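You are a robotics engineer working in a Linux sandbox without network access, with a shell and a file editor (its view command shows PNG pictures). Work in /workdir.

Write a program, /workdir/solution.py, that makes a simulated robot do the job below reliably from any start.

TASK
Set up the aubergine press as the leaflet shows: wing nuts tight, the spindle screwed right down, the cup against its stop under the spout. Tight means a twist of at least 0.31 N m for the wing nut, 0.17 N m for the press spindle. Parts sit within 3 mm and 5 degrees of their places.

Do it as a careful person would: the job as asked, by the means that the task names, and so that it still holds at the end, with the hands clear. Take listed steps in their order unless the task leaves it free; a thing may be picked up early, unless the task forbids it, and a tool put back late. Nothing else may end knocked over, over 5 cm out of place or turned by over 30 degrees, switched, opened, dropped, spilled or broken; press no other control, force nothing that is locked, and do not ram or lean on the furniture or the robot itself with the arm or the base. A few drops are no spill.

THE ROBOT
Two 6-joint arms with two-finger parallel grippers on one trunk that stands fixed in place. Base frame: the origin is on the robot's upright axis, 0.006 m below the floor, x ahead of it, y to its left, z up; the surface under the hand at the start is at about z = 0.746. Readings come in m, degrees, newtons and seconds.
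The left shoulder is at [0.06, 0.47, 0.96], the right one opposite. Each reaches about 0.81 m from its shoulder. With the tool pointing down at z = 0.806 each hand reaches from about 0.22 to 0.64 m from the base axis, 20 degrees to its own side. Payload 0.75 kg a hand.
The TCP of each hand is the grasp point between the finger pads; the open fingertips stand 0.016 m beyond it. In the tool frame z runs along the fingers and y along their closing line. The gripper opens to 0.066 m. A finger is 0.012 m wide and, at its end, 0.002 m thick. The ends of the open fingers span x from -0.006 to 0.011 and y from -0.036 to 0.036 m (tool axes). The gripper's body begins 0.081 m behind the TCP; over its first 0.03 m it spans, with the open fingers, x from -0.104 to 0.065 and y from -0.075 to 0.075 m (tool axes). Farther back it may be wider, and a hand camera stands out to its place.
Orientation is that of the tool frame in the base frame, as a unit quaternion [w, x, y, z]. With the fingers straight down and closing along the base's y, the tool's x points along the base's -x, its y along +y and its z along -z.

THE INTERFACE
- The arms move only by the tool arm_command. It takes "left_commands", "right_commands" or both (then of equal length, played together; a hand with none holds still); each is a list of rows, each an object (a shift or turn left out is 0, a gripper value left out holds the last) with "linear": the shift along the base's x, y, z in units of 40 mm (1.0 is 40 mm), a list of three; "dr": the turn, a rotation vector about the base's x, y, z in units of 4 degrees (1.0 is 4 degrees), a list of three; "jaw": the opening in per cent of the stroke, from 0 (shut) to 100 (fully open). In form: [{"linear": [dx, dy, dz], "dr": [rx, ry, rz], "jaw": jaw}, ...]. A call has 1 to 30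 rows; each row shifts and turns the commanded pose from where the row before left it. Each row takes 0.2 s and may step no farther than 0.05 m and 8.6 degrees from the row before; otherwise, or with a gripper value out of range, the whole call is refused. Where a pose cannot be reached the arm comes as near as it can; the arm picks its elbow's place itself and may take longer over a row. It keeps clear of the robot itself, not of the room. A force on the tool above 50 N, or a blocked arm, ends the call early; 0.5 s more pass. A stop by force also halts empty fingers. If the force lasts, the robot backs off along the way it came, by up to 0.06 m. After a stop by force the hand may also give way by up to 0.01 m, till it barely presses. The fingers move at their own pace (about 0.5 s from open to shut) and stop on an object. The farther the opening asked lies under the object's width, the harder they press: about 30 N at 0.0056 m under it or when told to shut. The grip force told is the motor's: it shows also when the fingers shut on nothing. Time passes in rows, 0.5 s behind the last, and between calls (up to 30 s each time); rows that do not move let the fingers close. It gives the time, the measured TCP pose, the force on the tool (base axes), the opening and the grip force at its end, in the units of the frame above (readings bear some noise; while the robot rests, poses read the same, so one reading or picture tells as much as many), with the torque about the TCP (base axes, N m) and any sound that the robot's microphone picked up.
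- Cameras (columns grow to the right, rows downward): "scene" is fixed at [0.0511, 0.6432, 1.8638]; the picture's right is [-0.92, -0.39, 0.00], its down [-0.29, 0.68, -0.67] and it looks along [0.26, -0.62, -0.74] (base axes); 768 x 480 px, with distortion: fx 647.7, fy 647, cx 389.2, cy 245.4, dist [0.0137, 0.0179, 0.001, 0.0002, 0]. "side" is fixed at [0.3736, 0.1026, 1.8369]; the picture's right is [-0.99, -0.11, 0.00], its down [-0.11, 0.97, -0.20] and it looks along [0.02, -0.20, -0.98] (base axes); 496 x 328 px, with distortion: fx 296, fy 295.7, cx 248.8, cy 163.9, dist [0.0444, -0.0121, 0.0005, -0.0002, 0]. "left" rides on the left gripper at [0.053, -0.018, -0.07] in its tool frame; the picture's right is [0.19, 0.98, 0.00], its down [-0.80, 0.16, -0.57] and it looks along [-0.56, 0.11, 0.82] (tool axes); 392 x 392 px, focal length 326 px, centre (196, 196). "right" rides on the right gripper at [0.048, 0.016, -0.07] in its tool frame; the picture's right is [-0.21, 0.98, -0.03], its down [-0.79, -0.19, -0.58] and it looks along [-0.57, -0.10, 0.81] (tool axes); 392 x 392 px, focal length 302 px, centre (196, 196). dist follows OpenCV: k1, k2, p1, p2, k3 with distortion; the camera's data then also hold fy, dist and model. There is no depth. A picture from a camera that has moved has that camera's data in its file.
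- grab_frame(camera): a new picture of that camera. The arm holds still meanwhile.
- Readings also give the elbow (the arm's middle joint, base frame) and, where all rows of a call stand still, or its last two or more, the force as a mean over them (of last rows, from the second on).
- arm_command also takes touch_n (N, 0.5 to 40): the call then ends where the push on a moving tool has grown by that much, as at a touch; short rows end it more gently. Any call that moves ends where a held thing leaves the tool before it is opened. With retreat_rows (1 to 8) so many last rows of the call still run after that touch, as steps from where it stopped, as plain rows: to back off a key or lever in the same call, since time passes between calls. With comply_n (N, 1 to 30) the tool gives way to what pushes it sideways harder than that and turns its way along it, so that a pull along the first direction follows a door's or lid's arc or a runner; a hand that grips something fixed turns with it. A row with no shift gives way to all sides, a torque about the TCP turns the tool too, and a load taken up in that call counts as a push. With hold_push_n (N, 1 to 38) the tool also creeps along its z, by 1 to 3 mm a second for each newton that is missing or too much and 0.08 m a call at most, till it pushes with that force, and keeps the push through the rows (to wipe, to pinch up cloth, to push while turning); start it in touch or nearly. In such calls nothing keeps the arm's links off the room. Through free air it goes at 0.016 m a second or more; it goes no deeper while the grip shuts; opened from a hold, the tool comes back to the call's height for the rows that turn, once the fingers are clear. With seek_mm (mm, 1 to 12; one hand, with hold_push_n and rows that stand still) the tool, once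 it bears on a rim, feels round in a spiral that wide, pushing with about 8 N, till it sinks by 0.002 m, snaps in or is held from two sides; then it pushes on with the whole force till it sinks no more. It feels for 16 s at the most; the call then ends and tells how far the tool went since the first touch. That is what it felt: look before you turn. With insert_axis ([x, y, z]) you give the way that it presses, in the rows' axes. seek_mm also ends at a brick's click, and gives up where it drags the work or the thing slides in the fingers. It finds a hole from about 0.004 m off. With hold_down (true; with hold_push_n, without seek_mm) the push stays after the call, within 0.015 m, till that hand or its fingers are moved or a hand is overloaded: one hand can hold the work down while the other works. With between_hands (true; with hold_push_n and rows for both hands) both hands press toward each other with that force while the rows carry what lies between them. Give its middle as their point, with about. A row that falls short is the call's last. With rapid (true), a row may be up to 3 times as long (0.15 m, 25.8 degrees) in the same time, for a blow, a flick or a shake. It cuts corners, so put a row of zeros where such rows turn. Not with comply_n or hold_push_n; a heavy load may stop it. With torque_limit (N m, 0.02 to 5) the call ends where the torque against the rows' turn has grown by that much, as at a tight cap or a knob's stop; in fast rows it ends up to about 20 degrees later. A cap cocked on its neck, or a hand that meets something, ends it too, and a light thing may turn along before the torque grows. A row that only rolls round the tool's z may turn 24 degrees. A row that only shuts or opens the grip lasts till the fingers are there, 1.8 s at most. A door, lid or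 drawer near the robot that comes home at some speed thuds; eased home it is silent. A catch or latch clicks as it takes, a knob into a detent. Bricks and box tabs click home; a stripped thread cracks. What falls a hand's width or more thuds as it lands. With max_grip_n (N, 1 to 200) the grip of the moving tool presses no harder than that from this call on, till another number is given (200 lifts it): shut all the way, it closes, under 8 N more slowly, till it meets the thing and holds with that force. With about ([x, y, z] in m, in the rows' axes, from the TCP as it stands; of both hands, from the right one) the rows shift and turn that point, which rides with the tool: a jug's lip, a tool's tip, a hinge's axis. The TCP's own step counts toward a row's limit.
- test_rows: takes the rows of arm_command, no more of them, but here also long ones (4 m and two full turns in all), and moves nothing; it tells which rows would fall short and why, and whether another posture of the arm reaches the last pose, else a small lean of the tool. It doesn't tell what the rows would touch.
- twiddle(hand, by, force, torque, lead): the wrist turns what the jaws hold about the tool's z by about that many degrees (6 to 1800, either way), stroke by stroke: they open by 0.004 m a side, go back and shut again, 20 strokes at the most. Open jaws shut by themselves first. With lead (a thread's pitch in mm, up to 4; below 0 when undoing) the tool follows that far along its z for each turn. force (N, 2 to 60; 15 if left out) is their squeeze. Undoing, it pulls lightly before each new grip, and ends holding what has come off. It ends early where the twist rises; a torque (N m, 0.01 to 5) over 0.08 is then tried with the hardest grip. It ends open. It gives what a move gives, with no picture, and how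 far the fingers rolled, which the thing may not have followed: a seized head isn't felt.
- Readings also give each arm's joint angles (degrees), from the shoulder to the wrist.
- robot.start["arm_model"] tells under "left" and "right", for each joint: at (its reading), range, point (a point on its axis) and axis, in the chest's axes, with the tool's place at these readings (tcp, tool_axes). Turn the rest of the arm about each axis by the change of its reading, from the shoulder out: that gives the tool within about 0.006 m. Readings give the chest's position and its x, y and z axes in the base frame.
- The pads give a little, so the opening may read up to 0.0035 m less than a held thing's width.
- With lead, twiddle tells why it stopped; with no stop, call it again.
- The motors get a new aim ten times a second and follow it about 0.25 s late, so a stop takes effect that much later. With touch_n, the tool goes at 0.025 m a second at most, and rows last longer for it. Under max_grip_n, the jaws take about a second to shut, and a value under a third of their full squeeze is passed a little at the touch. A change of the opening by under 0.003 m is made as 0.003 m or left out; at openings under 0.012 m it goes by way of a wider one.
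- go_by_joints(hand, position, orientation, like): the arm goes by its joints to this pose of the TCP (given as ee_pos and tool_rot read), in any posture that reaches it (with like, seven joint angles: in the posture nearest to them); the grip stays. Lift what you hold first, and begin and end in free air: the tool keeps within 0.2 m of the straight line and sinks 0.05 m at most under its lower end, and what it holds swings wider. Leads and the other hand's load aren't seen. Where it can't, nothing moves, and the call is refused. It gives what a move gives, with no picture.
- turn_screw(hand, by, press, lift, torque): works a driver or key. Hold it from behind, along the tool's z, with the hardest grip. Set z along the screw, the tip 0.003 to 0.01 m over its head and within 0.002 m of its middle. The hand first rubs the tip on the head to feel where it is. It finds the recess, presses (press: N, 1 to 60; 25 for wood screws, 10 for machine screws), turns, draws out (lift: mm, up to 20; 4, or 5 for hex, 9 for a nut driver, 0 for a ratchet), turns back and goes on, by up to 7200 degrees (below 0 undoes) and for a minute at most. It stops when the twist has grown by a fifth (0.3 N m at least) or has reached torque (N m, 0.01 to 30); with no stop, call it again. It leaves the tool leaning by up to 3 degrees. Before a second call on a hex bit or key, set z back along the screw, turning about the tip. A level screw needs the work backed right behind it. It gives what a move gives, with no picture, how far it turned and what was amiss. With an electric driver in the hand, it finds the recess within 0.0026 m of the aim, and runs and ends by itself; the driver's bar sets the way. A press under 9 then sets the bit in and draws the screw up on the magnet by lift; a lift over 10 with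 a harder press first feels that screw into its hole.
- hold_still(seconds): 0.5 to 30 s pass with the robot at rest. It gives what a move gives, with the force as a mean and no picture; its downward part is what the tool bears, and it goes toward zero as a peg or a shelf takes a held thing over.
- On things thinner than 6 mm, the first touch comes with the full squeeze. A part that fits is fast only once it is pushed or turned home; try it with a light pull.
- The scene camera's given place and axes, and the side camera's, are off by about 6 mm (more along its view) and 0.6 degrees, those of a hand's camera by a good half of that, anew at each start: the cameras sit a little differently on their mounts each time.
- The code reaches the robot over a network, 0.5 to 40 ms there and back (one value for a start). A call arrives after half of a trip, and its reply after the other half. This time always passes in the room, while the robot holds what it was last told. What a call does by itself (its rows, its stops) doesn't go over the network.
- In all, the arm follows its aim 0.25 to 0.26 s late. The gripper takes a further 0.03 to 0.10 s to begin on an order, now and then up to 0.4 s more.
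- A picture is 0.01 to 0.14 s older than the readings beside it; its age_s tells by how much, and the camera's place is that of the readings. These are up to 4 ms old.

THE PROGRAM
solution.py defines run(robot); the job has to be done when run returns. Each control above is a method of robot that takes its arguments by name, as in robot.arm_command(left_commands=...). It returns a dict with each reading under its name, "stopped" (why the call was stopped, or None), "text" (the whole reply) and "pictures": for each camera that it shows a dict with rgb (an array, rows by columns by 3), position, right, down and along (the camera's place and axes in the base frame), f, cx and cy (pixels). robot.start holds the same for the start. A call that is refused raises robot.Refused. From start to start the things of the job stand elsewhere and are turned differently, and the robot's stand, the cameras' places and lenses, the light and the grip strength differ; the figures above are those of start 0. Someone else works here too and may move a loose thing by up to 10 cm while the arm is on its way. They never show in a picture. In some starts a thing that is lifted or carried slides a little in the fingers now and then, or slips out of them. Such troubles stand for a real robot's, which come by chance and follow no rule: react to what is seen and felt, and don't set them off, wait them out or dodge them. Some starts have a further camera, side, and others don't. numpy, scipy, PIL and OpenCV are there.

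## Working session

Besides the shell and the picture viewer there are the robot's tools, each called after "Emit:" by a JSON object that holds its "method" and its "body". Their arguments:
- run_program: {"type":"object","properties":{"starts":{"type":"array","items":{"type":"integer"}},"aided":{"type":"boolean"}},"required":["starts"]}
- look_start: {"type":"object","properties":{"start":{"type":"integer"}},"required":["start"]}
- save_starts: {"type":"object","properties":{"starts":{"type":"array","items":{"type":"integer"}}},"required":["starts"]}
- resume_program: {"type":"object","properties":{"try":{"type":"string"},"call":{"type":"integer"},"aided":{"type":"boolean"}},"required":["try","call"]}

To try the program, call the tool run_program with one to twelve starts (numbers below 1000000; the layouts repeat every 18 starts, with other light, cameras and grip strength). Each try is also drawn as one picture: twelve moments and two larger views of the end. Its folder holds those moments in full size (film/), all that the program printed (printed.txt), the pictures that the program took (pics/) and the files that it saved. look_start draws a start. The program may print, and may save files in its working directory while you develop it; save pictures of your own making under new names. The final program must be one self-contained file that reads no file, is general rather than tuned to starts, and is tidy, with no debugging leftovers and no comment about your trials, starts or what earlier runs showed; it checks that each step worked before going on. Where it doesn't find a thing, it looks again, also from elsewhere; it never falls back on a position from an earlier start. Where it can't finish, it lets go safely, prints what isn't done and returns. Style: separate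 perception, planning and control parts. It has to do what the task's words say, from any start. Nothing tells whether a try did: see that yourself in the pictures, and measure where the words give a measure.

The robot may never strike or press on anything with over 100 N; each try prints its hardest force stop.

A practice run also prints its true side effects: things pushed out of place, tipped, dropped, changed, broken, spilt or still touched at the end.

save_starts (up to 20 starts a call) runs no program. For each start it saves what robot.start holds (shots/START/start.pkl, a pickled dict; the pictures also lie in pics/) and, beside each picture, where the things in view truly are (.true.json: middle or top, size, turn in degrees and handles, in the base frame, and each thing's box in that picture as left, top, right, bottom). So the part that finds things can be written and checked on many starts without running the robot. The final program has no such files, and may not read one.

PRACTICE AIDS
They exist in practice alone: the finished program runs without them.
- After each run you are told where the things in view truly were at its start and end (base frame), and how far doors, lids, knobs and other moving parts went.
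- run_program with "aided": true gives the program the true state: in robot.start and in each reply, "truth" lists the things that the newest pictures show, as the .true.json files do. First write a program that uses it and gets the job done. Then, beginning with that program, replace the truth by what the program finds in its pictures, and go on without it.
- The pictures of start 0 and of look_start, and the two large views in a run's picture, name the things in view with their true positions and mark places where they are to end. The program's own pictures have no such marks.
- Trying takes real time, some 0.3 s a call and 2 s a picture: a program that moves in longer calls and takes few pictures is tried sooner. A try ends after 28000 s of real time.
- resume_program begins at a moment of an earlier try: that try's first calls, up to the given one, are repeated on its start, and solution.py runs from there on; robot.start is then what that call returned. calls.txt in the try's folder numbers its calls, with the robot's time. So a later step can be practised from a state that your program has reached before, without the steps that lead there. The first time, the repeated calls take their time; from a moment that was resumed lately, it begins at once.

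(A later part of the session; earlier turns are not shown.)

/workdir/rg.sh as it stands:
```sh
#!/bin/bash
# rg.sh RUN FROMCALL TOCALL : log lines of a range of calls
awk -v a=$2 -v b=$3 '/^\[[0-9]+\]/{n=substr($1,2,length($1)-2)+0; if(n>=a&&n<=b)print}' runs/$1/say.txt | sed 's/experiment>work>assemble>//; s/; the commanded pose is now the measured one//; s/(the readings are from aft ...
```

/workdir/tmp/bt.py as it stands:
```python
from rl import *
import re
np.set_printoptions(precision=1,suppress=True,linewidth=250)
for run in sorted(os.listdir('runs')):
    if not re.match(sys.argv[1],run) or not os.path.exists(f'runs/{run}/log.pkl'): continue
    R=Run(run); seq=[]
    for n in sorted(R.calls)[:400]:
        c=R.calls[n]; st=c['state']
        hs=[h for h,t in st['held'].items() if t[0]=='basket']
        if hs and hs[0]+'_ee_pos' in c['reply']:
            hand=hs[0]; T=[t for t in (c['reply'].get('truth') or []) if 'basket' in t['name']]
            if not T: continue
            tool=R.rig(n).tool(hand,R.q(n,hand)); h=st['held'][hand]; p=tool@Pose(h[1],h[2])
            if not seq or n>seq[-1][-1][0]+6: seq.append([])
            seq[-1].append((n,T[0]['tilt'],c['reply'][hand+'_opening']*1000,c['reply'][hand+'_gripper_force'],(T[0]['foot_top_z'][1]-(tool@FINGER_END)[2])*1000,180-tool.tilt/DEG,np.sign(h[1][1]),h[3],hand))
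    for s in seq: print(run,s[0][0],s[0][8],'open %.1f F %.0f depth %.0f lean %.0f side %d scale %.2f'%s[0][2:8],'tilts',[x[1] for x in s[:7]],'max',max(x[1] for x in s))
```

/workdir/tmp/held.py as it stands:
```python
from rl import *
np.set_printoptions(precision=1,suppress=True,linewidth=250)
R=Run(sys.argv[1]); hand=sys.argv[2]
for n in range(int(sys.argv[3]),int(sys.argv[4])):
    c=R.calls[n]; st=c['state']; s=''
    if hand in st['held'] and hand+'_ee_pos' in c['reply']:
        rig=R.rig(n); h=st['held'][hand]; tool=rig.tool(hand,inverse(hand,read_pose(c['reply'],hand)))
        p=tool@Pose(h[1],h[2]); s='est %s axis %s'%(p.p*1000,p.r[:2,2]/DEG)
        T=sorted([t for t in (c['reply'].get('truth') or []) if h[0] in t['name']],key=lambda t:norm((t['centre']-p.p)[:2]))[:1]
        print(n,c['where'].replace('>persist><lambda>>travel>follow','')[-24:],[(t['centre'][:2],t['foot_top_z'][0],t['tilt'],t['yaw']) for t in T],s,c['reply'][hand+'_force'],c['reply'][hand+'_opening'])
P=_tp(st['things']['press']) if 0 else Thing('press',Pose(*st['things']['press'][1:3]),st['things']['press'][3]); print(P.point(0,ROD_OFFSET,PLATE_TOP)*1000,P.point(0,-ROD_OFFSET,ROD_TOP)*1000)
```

```bash
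cd /workdir; ./py tmp/bt.py '031'; for s in 28 40 47 50; do echo "## $s"; ./rg.sh 031_start$s 60 999 | grep -v "fit#" | cut -c1-130; done
```

```text
031_start28 71 left open 3.9 F 33 depth 25 lean 45 side -1 scale 0.93 tilts [3, 6, 7, 2, 0, 0, 0] max 7
031_start40 71 left open 3.0 F 31 depth 24 lean 20 side -1 scale 0.99 tilts [0, 1, 1, 0, 0, 1, 1] max 1
031_start40 112 right open 2.3 F 31 depth 24 lean 30 side -1 scale 0.99 tilts [0, 1, 0, 1, 2, 2, 2] max 2
031_start47 71 left open 2.9 F 32 depth 24 lean 10 side 1 scale 0.92 tilts [0, 1, 0, 0, 0, 0, 0] max 2
031_start47 113 right open 4.2 F 32 depth 23 lean 38 side 1 scale 0.92 tilts [1, 1, 1, 2, 2, 2, 2] max 3
031_start50 98 left open 1.8 F 33 depth 24 lean 10 side 1 scale 0.95 tilts [0, 2, 1, 1, 1, 1, 1] max 2
031_start50 143 right open 2.2 F 33 depth 20 lean 30 side -1 scale 0.95 tilts [0, 1, 0, 2, 2, 2, 2] max 2
## 28
[71] opening 3.9 for 3.7
[73] load 3.9 [0.45, 0.197, 0.804] yaw -120.0 tilt 7 z [0.759, 0.85]
[96] left -0.7 [0.578, -0.006, 0.843] yaw -37.0 tilt 0 z [0.805, 0.882]
[98] centred [-0.16 -0.2 1.48] [0.579, -0.006, 0.843] yaw -38.0 tilt 0 z [0.805, 0.881]
[108] CHECK basket [ 1.06 -0.59 -0.17] tilt 0.2 [0.579, -0.006, 0.843] yaw -38.0 tilt 0 z [0.805, 0.881]
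[108] ===== plunger
[108] LEG plunger left 0.47 lean 46 cant 0 ((0, 0, 37), 0)
[121] opening 26.9 for 27.9
[122] load 0.4 [0.618, 0.241, 0.786] yaw -88.0 tilt 1 z [0.763, 0.808]
[149] left 0.3 [0.579, -0.007, 0.876] yaw -60.0 tilt 0 z [0.854, 0.897]
[150] centred [-0.61 -0.22 1.03] [0.578, -0.005, 0.876] yaw -59.0 tilt 0 z [0.854, 0.898]
[160] CHECK plunger [ 0.93 -0.1 -0.08] tilt 0.2 [0.578, -0.005, 0.876] yaw -59.0 tilt 0 z [0.854, 0.897]
[160] ===== first tube
[160] deal [2.37 2.39]
[160] LEG first tube right 0.35 relay lean 50 cant 0 ((0, 0, 140), 0)
[174] opening 17.5 for 18.6
[175] load 0.7 [0.552, -0.235, 0.884] yaw 58.0 tilt 0 z [0.811, 0.958]
[194] left 0.9 [0.288, 0.04, 0.811] yaw 107.0 tilt 0 z [0.737, 0.885]
[199] LEG first tube left 0.28 lean 50 cant 0 ((0, 0, 140), 0)
[215] opening 16.8 for 18.6
[216] load 0.8 [0.289, 0.04, 0.853] yaw 105.0 tilt 0 z [0.78, 0.927]
[251] left 0.3 [0.581, 0.08, 0.826] yaw 143.0 tilt 0 z [0.752, 0.9]
[261] CHECK first tube [ 0.73 -0.48 -0.06] tilt 0.2 [0.581, 0.08, 0.826] yaw 143.0 tilt 0 z [0.752, 0.9]
[261] ===== second tube
[261] LEG second tube right 0.23 lean 50 cant 0 ((0, 0, 140), 0)
[275] opening 16.8 for 18.6
[276] load 0.5 [0.577, -0.256, 0.864] yaw -77.0 tilt 1 z [0.79, 0.938]
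[302] binds [ 1.27 -0.18 15.27]
[305] binds [ 1.25 0.22 14.99]
[308] binds [ 1.24 -0.18 15.47]
[311] binds [ 1.41 0.12 15.03]
[314] binds [ 1.4 -0.09 15.05]
[317] binds [ 1.34 0.02 15.26]
[322] left 21.3 [0.575, -0.09, 0.826] yaw -59.0 tilt 0 z [0.752, 0.9]
[332] CHECK second tube [-0.02 0.66 -0.12] tilt 0.1 [0.575, -0.089, 0.826] yaw -59.0 tilt 0 z [0.752, 0.9]
[332] real time 688 s, cpu 60 s
## 40
[71] opening 3.0 for 4.0
[73] load 2.3 [0.454, 0.128, 0.818] yaw -128.0 tilt 1 z [0.777, 0.859]
[92] left 0.4 [0.31, -0.066, 0.782] yaw -148.0 tilt 0 z [0.742, 0.822]
[97] LEG basket right 0.34 lean 30 cant 0 ((0, 47.4, 67), 0)
[112] opening 2.3 for 4.0
[114] load 2.2 [0.309, -0.066, 0.817] yaw -150.0 tilt 0 z [0.777, 0.857]
[138] left 0.1 [0.577, -0.102, 0.855] yaw -88.0 tilt 0 z [0.814, 0.895]
[140] centred [-0.33 0.4 1.42] [0.577, -0.103, 0.855] yaw -89.0 tilt 0 z [0.814, 0.895]
[150] CHECK basket [-0.94 -0.21 0.13] tilt 0.2 [0.577, -0.103, 0.854] yaw -89.0 tilt 0 z [0.814, 0.895]
[150] ===== plunger
[150] LEG plunger left 0.69 relay lean 42 cant 0 ((0, 0, 37), 0)
[166] opening 29.0 for 29.7
[167] load 0.0 [0.671, 0.121, 0.792] yaw -112.0 tilt 0 z [0.768, 0.815]
[186] left 0.4 [0.309, -0.067, 0.765] yaw 178.0 tilt 0 z [0.742, 0.788]
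[191] LEG plunger right 0.23 lean 35 cant 0 ((0, 0, 37), 0)
[206] opening 29.0 for 29.7
[207] load 1.1 [0.309, -0.068, 0.793] yaw 178.0 tilt 0 z [0.77, 0.816]
[232] left -0.0 [0.577, -0.102, 0.889] yaw -162.0 tilt 0 z [0.866, 0.912]
[234] centred [-0.46 0.2 1.31] [0.576, -0.102, 0.889] yaw -162.0 tilt 0 z [0.866, 0.913]
[244] CHECK plunger [-0.53 0.73 -0.29] tilt 0.1 [0.576, -0.102, 0.889] yaw -162.0 tilt 0 z [0.866, 0.912]
[244] ===== first tube
[244] deal [2.68 2.69]
[244] LEG first tube right 2.49 lean 78 cant 0 ((0, 0, 140), 0)
[256] opening 18.2 for 19.8
[257] load 0.7 [0.605, -0.385, 0.894] yaw 151.0 tilt 1 z [0.815, 0.972]
[286] left -0.0 [0.592, -0.013, 0.836] yaw 71.0 tilt 0 z [0.758, 0.914]
[296] CHECK first tube [ 0.34 0.46 -0.27] tilt 0.1 [0.592, -0.013, 0.836] yaw 71.0 tilt 0 z [0.758, 0.914]
[296] ===== second tube
[296] LEG second tube right 0.18 lean 50 cant 0 ((0, 0, 140), 0)
[308] opening 19.1 for 19.8
[309] load 0.8 [0.623, -0.338, 0.893] yaw 168.0 tilt 0 z [0.815, 0.972]
[341] left -0.0 [0.563, -0.192, 0.836] yaw 178.0 tilt 0 z [0.758, 0.915]
[351] CHECK second tube [ 0.74 -0.09 -0.01] tilt 0.0 [0.563, -0.192, 0.836] yaw 178.0 tilt 0 z [0.758, 0.914]
[351] real time 695 s, cpu 60 s
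## 47
[71] opening 2.9 for 3.7
[72] load 2.3 [0.388, 0.181, 0.815] yaw -94.0 tilt 1 z [0.776, 0.853]
[93] left 0.8 [0.306, -0.061, 0.786] yaw -114.0 tilt 0 z [0.748, 0.823]
[98] LEG basket right 0.66 lean 38 cant 0 ((0, -47.4, 67), 0)
[113] opening 4.2 for 3.7
[114] load 1.6 [0.307, -0.065, 0.817] yaw -110.0 tilt 1 z [0.779, 0.855]
[134] left 2.0 [0.565, -0.057, 0.853] yaw 143.0 tilt 0 z [0.815, 0.891]
[141] centred [ 0.9 -0.57 -1.87] [0.566, -0.057, 0.855] yaw 141.0 tilt 3 z [0.815, 0.895]
[151] CHECK basket [-2.01 -0.29 -0.42] tilt 0.8 [0.563, -0.057, 0.853] yaw 141.0 tilt 0 z [0.816, 0.89]
[151] ===== plunger
[151] LEG plunger left 0.95 lean 50 cant 0 ((0, 0, 37), 0)
[164] opening 26.9 for 27.7
[165] load 0.3 [0.649, 0.133, 0.798] yaw -65.0 tilt 0 z [0.776, 0.82]
[190] left -0.2 [0.563, -0.058, 0.886] yaw -47.0 tilt 0 z [0.864, 0.907]
[195] centred [-0.71 0.06 -1.32] [0.564, -0.057, 0.888] yaw -47.0 tilt 0 z [0.866, 0.91]
[205] CHECK plunger [-0.85 0.25 0.37] tilt 0.2 [0.564, -0.057, 0.886] yaw -47.0 tilt 0 z [0.864, 0.907]
[205] ===== first tube
[205] deal [2.38 2.37]
[205] LEG first tube right 0.31 relay lean 40 cant 0 ((0, 0, 140), 0)
[218] opening 16.6 for 18.5
[219] load 0.5 [0.632, -0.384, 0.895] yaw 54.0 tilt 0 z [0.822, 0.968]
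[241] left 0.9 [0.286, 0.041, 0.821] yaw 155.0 tilt 0 z [0.748, 0.894]
[246] LEG first tube left 0.41 lean 60 cant 0 ((0, 0, 140), 0)
[262] opening 16.6 for 18.5
[263] load 1.2 [0.287, 0.04, 0.864] yaw 157.0 tilt 0 z [0.791, 0.937]
[295] left 1.8 [0.564, 0.027, 0.836] yaw -140.0 tilt 0 z [0.763, 0.909]
[305] CHECK first tube [ 0.29 -0.8 -0.07] tilt 0.2 [0.564, 0.027, 0.836] yaw -140.0 tilt 0 z [0.763, 0.909]
[305] ===== second tube
[305] LEG second tube right 0.15 lean 50 cant 0 ((0, 0, 140), 0)
[319] opening 16.6 for 18.5
[320] load 0.5 [0.641, -0.332, 0.895] yaw 113.0 tilt 0 z [0.822, 0.968]
[350] left 0.2 [0.564, -0.141, 0.836] yaw 132.0 tilt 0 z [0.763, 0.909]
[360] CHECK second tube [ 0.6 0.39 -0.08] tilt 0.2 [0.564, -0.141, 0.836] yaw 132.0 tilt 0 z [0.763, 0.909]
[360] real time 717 s, cpu 58 s
## 50
[72] opening 0.0 for 3.8
[84] LEG basket left 1.50 relay lean 10 cant 0 ((0, -47.4, 67), 0)
[98] opening 1.8 for 3.8
[100] load 4.2 [0.519, 0.152, 0.807] yaw -138.0 tilt 1 z [0.768, 0.846]
[119] left 0.1 [0.309, -0.041, 0.771] yaw -149.0 tilt 0 z [0.732, 0.81]
[124] LEG basket right 0.66 lean 30 cant 0 ((0, 47.4, 67), 0)
[143] opening 2.2 for 3.8
[145] load 4.6 [0.311, -0.042, 0.807] yaw -151.0 tilt 0 z [0.768, 0.846]
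[169] left -0.2 [0.554, -0.032, 0.841] yaw -174.0 tilt 0 z [0.802, 0.88]
[174] centred [ 0.21 -0.6 0.26] [0.553, -0.032, 0.842] yaw -174.0 tilt 0 z [0.803, 0.881]
[184] CHECK basket [ 0.35 0.77 -0.47] tilt 0.6 [0.554, -0.032, 0.841] yaw -175.0 tilt 0 z [0.802, 0.879]
[184] ===== plunger
[184] LEG plunger left 0.41 lean 46 cant 0 ((0, 0, 37), 0)
[197] opening 28.0 for 28.6
[198] load 1.0 [0.634, 0.17, 0.78] yaw -123.0 tilt 1 z [0.757, 0.802]
[228] left 1.0 [0.554, -0.032, 0.875] yaw -109.0 tilt 1 z [0.852, 0.898]
[232] centred [-0.31 0.13 -1.72] [0.553, -0.032, 0.878] yaw -109.0 tilt 1 z [0.855, 0.901]
[242] CHECK plunger [-0.38 -0.34 0.15] tilt 0.4 [0.552, -0.032, 0.874] yaw -109.0 tilt 0 z [0.852, 0.896]
[242] ===== first tube
[242] deal [2.46 2.45]
[242] LEG first tube right 0.38 relay lean 50 cant 0 ((0, 0, 140), 0)
[255] opening 17.7 for 19.0
[256] load 0.2 [0.521, -0.365, 0.881] yaw -27.0 tilt 0 z [0.806, 0.957]
[278] left 0.7 [0.288, 0.042, 0.808] yaw -46.0 tilt 0 z [0.732, 0.883]
[283] LEG first tube left 0.32 lean 50 cant 0 ((0, 0, 140), 0)
[297] opening 17.3 for 19.0
[298] load 0.4 [0.289, 0.042, 0.851] yaw -47.0 tilt 0 z [0.776, 0.927]
[332] left 0.3 [0.56, 0.053, 0.823] yaw -83.0 tilt 0 z [0.748, 0.898]
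[342] CHECK first tube [ 0.66 -0.89 -0.25] tilt 0.1 [0.56, 0.053, 0.823] yaw -83.0 tilt 0 z [0.748, 0.898]
[342] ===== second tube
[342] LEG second tube right 0.23 lean 50 cant 0 ((0, 0, 140), 0)
[357] opening 17.0 for 19.0
[358] load 0.5 [0.545, -0.325, 0.881] yaw 163.0 tilt 1 z [0.805, 0.956]
[393] left -0.7 [0.547, -0.119, 0.823] yaw 108.0 tilt 0 z [0.748, 0.899]
[403] CHECK second tube [ 0.82 0.38 -0.03] tilt 0.2 [0.547, -0.119, 0.823] yaw 108.0 tilt 0 z [0.748, 0.898]
[403] real time 782 s, cpu 66 s
```

```bash
cd /workdir && ./py tmp/held.py 031_start28 right 275 324 | grep -v "look>move\|park>move" | cut -c1-170; ./rg.sh 031_start28 275 300 | grep "fit#" | cut -c1-150; ./rg.sh 031_start50 59 99 | cut -c1-150
```

```text
275 le>bring>take>grasp>jaws [([0.576, -0.255], 0.767, 0, -80.0)] est [ 578.9 -254.7  766.6] axis [ 0.2 -0.1] [-9.6, -5.7, 2.9] 0.0168
276 e>bring>hoist>lift>slide [([0.577, -0.256], 0.79, 1, -77.0)] est [ 579.  -255.1  809.1] axis [ 0.1 -0.1] [-0.1, -0.2, -9.5] 0.0168
278 semble>bring>insert>move [([0.574, -0.09], 0.923, 1, -59.0)] est [576.4 -88.9 942.7] axis [-0.3  0.1] [-19.2, -18.7, -10.6] 0.0168
279 emble>bring>insert>relax [([0.574, -0.09], 0.925, 1, -59.0)] est [576.6 -88.5 944.5] axis [-0.4 -0. ] [11.2, 11.2, 6.1] 0.0168
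288 bring>insert>enter>slide [([0.574, -0.09], 0.913, 0, -59.0)] est [577.2 -87.9 932.9] axis [ 0.1 -0.2] [3.7, 4.6, 6.4] 0.0168
289 bring>insert>enter>relax [([0.574, -0.09], 0.912, 0, -59.0)] est [577.1 -87.8 932.6] axis [ 0.2 -0.2] [-3.4, -3.0, -5.4] 0.0168
290 nsert>enter>settle>nudge [([0.575, -0.089], 0.913, 0, -59.0)] est [577.8 -87.2 933.2] axis [ 0.  -0.3] [2.8, 3.9, 6.6] 0.0168
291 nsert>enter>settle>nudge [([0.575, -0.089], 0.908, 1, -59.0)] est [577.1 -88.4 928.2] axis [0.3 0.3] [-6.6, -6.5, -1.7] 0.0168
292 insert>enter>lower>nudge [([0.576, -0.09], 0.906, 1, -59.0)] est [578.  -88.6 925.8] axis [ 0.6 -0. ] [-1.2, 0.2, 3.7] 0.0168
293 insert>enter>lower>nudge [([0.576, -0.09], 0.9, 1, -59.0)] est [577.2 -88.4 920.3] axis [1.  0.1] [-16.0, -16.0, -6.1] 0.0168
294 insert>enter>lower>nudge [([0.576, -0.089], 0.898, 1, -59.0)] est [577.9 -88.  918.9] axis [1. 0.] [3.6, 3.5, 6.2] 0.0168
295 insert>enter>lower>nudge [([0.576, -0.089], 0.895, 1, -59.0)] est [577.4 -88.3 915.4] axis [1.2 0.5] [-5.3, -3.7, 0.9] 0.0168
296 insert>enter>lower>nudge [([0.576, -0.089], 0.894, 1, -59.0)] est [577.6 -87.6 914.6] axis [1.2 0.5] [3.0, 3.9, 7.1] 0.0168
297 insert>enter>lower>nudge [([0.577, -0.089], 0.885, 2, -59.0)] est [578.  -88.3 906. ] axis [1.7 0.9] [-6.7, -5.1, 0.4] 0.0168
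298 >insert>enter>feed>slide [([0.575, -0.089], 0.857, 1, -59.0)] est [577.6 -87.8 877.1] axis [-0.  0.] [19.7, 20.3, 1.8] 0.0168
299 >insert>enter>feed>slide [([0.575, -0.09], 0.826, 1, -59.0)] est [577.3 -88.7 846. ] axis [0.1 0.2] [2.7, 4.5, 6.0] 0.0168
300 >insert>enter>feed>slide [([0.575, -0.09], 0.795, 1, -59.0)] est [576.8 -88.9 815.7] axis [0.2 0.1] [4.0, 4.4, 6.0] 0.0168
301 >insert>enter>feed>slide [([0.575, -0.09], 0.765, 0, -59.0)] est [576.9 -89.1 785.3] axis [0.3 0.2] [3.1, 3.6, 3.9] 0.0168
302 >insert>enter>feed>slide [([0.576, -0.09], 0.752, 0, -59.0)] est [581.4 -88.1 772.5] axis [-1.  -0.3] [-6.6, -1.6, 16.7] 0.0168
303 >insert>enter>feed>relax [([0.576, -0.09], 0.752, 0, -59.0)] est [581.2 -88.1 772.3] axis [-1.  -0.3] [-2.6, -1.5, -0.8] 0.0168
304 >insert>enter>feed>slide [([0.575, -0.09], 0.753, 1, -59.0)] est [578.9 -88.7 773.5] axis [-0.1 -0. ] [-8.5, -9.0, -3.3] 0.0168
305 >insert>enter>feed>slide [([0.576, -0.09], 0.752, 0, -59.0)] est [581.4 -87.5 772.2] axis [-1.  -0.3] [-6.0, -0.7, 16.6] 0.0168
306 >insert>enter>feed>relax [([0.576, -0.09], 0.752, 0, -59.0)] est [581.1 -87.8 772.2] axis [-1.  -0.3] [-2.0, -0.8, -0.6] 0.0168
307 >insert>enter>feed>slide [([0.575, -0.09], 0.752, 0, -59.0)] est [578.6 -88.6 772.4] axis [-0.1 -0.1] [-5.7, -6.0, -5.1] 0.0168
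308 >insert>enter>feed>slide [([0.576, -0.09], 0.752, 0, -59.0)] est [581.6 -87.8 772.7] axis [-1.1 -0.4] [-5.4, -0.9, 14.3] 0.0168
309 >insert>enter>feed>relax [([0.576, -0.09], 0.752, 0, -59.0)] est [581.5 -87.8 772.5] axis [-1.1 -0.4] [2.0, 3.3, -0.4] 0.0168
310 >insert>enter>feed>slide [([0.575, -0.09], 0.754, 0, -59.0)] est [579.  -88.8 773.9] axis [-0.2 -0. ] [-5.5, -6.2, -3.0] 0.0168
311 >insert>enter>feed>slide [([0.576, -0.09], 0.752, 0, -59.0)] est [582.1 -87.5 772.3] axis [-1.2 -0.4] [-3.8, -0.5, 16.9] 0.0168
312 >insert>enter>feed>relax [([0.576, -0.09], 0.752, 0, -59.0)] est [581.9 -87.7 772.2] axis [-1.2 -0.3] [-7.7, -6.1, -2.0] 0.0168
313 >insert>enter>feed>slide [([0.575, -0.09], 0.752, 0, -59.0)] est [579.  -88.7 772.4] axis [-0.3 -0.1] [-2.9, -4.4, -4.3] 0.0168
314 >insert>enter>feed>slide [([0.576, -0.09], 0.752, 0, -59.0)] est [582.1 -87.9 772.3] axis [-1.2 -0.3] [-4.4, -0.5, 14.6] 0.0168
315 >insert>enter>feed>relax [([0.576, -0.09], 0.752, 0, -59.0)] est [582.  -87.8 772.2] axis [-1.2 -0.4] [-6.6, -6.6, -1.3] 0.0168
316 >insert>enter>feed>slide [([0.575, -0.09], 0.753, 0, -59.0)] est [578.5 -88.6 773.2] axis [-0.1 -0.1] [-7.8, -10.0, -3.3] 0.0168
317 >insert>enter>feed>slide [([0.576, -0.09], 0.752, 0, -59.0)] est [581.7 -87.5 772.5] axis [-1.1 -0.4] [-3.0, -0.4, 13.9] 0.0168
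318 >insert>enter>feed>relax [([0.576, -0.09], 0.752, 0, -59.0)] est [581.4 -87.5 772.3] axis [-1.  -0.4] [-1.1, -1.8, -1.0] 0.0168
319 >insert>enter>feed>slide [([0.575, -0.09], 0.753, 0, -59.0)] est [579.  -88.6 773. ] axis [-0.2  0.1] [-5.6, -7.5, -4.3] 0.0168
320 insert>enter>lower>nudge [([0.575, -0.089], 0.752, 0, -59.0)] est [579.4 -87.9 772.5] axis [-0.2 -0.3] [-3.5, -5.2, 5.0] 0.0168
321 insert>enter>lower>nudge [([0.575, -0.09], 0.752, 0, -59.0)] est [579.6 -87.8 772.4] axis [-0.2 -0.4] [-1.3, 0.7, 7.6] 0.0168
[582.2  81.5 751.1] [577.8 -88.5 919.2]
[277] fit#102 tube right [277] q0.56 n21 d [-0.81 1.38 -0.28] [-0. 0.16 -0.71]
[287] fit#103 press [280, 282, 285] q0.82 n176 d [ 0.3 -0.56 -0.48] [-0. 0. 0.18]
[287] fit#104 tube right [280, 282, 285] q0.70 n135 d [-0.98 -0.27 0.15] [-0.19 -0.24 0.26]
[59] ===== basket
[59] LEG basket left 0.00 relay lean 10 cant 0 ((0, 47.4, 67), 0)
[63] fit#68 basket [63] q0.73 n171 d [ 0.18 -0.11 0.34] [-0. 0. 0.]
[65] fit#69 basket [63, 65] q0.75 n249 d [-0.25 -0.14 0.03] [0. 0. 0.]
[69] fit#70 basket [69] q0.15 n54 d [ 1.18 0.44 -0.01] [-0. 0. 0.]
[72] opening 0.0 for 3.8
[84] fit#71 block [77, 79, 82, 83, 84] q0.86 n293 d [ 0.14 0.16 -0.02] [-0. -0. 0.07]
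[84] fit#72 plunger [77, 79, 82, 83, 84] q0.83 n507 d [-0.44 -0.47 0.49] [-0. 0. -0.]
[84] fit#73 crossbar [77, 79, 82, 83, 84] q0.86 n608 d [-0.24 -0.49 -0.06] [ 0. 0. -0.03]
[84] fit#74 cup [77, 79, 82, 83, 84] q0.80 n466 d [ 1.01 -0.09 -0.69] [0. 0. 0.]
[84] fit#75 tube [77, 79, 82, 83, 84] q0.73 n206 d [ 0. 0.04 -0.04] [ 0.09 -0.08 -0. ]
[84] fit#76 tube [77, 79, 82, 83, 84] q0.74 n206 d [-0.58 0.84 -0.11] [0.12 0.15 0. ]
[84] fit#77 spindle [77, 79, 82, 83, 84] q0.72 n88 d [-0.32 -0.27 0.05] [ 0. 0. -0.05]
[84] fit#78 nut [77, 79, 82, 83, 84] q0.63 n473 d [-0.47 0.77 0.56] [-0. -0. -0.07]
[84] fit#79 nut [77, 79, 82, 83, 84] q0.78 n683 d [-0.32 -0.43 0.23] [ 0. 0. -0.53]
[84] fit#80 basket [77, 79, 82, 83, 84] q0.77 n666 d [2.04 0.21 0.27] [0. 0. 0.]
[84] fit#81 basket [77, 79, 82, 83, 84] q0.30 n191 d [ 2.01 0.49 -0.05] [-0. -0. 0.]
[84] fit#82 basket [77, 79, 82, 83, 84] q0.34 n187 d [ 1.32 1.31 -0.08] [ 0. -0. 0.]
[84] fit#83 basket [77, 79, 82, 83, 84] q0.00 n0 d [0. 0. 0.] [0. 0. 0.]
[84] LEG basket left 1.50 relay lean 10 cant 0 ((0, -47.4, 67), 0)
[87] fit#84 basket [87] q0.70 n173 d [0.12 1.01 0.19] [-0. 0. 0.]
[89] fit#85 basket [87, 89] q0.73 n259 d [ 0.06 -0.29 -0.08] [-0. 0. 0.]
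[94] fit#86 basket [94] q0.69 n62 d [-0.04 -0.03 -0.09] [-0. 0. 0.]
[98] opening 1.8 for 3.8
```

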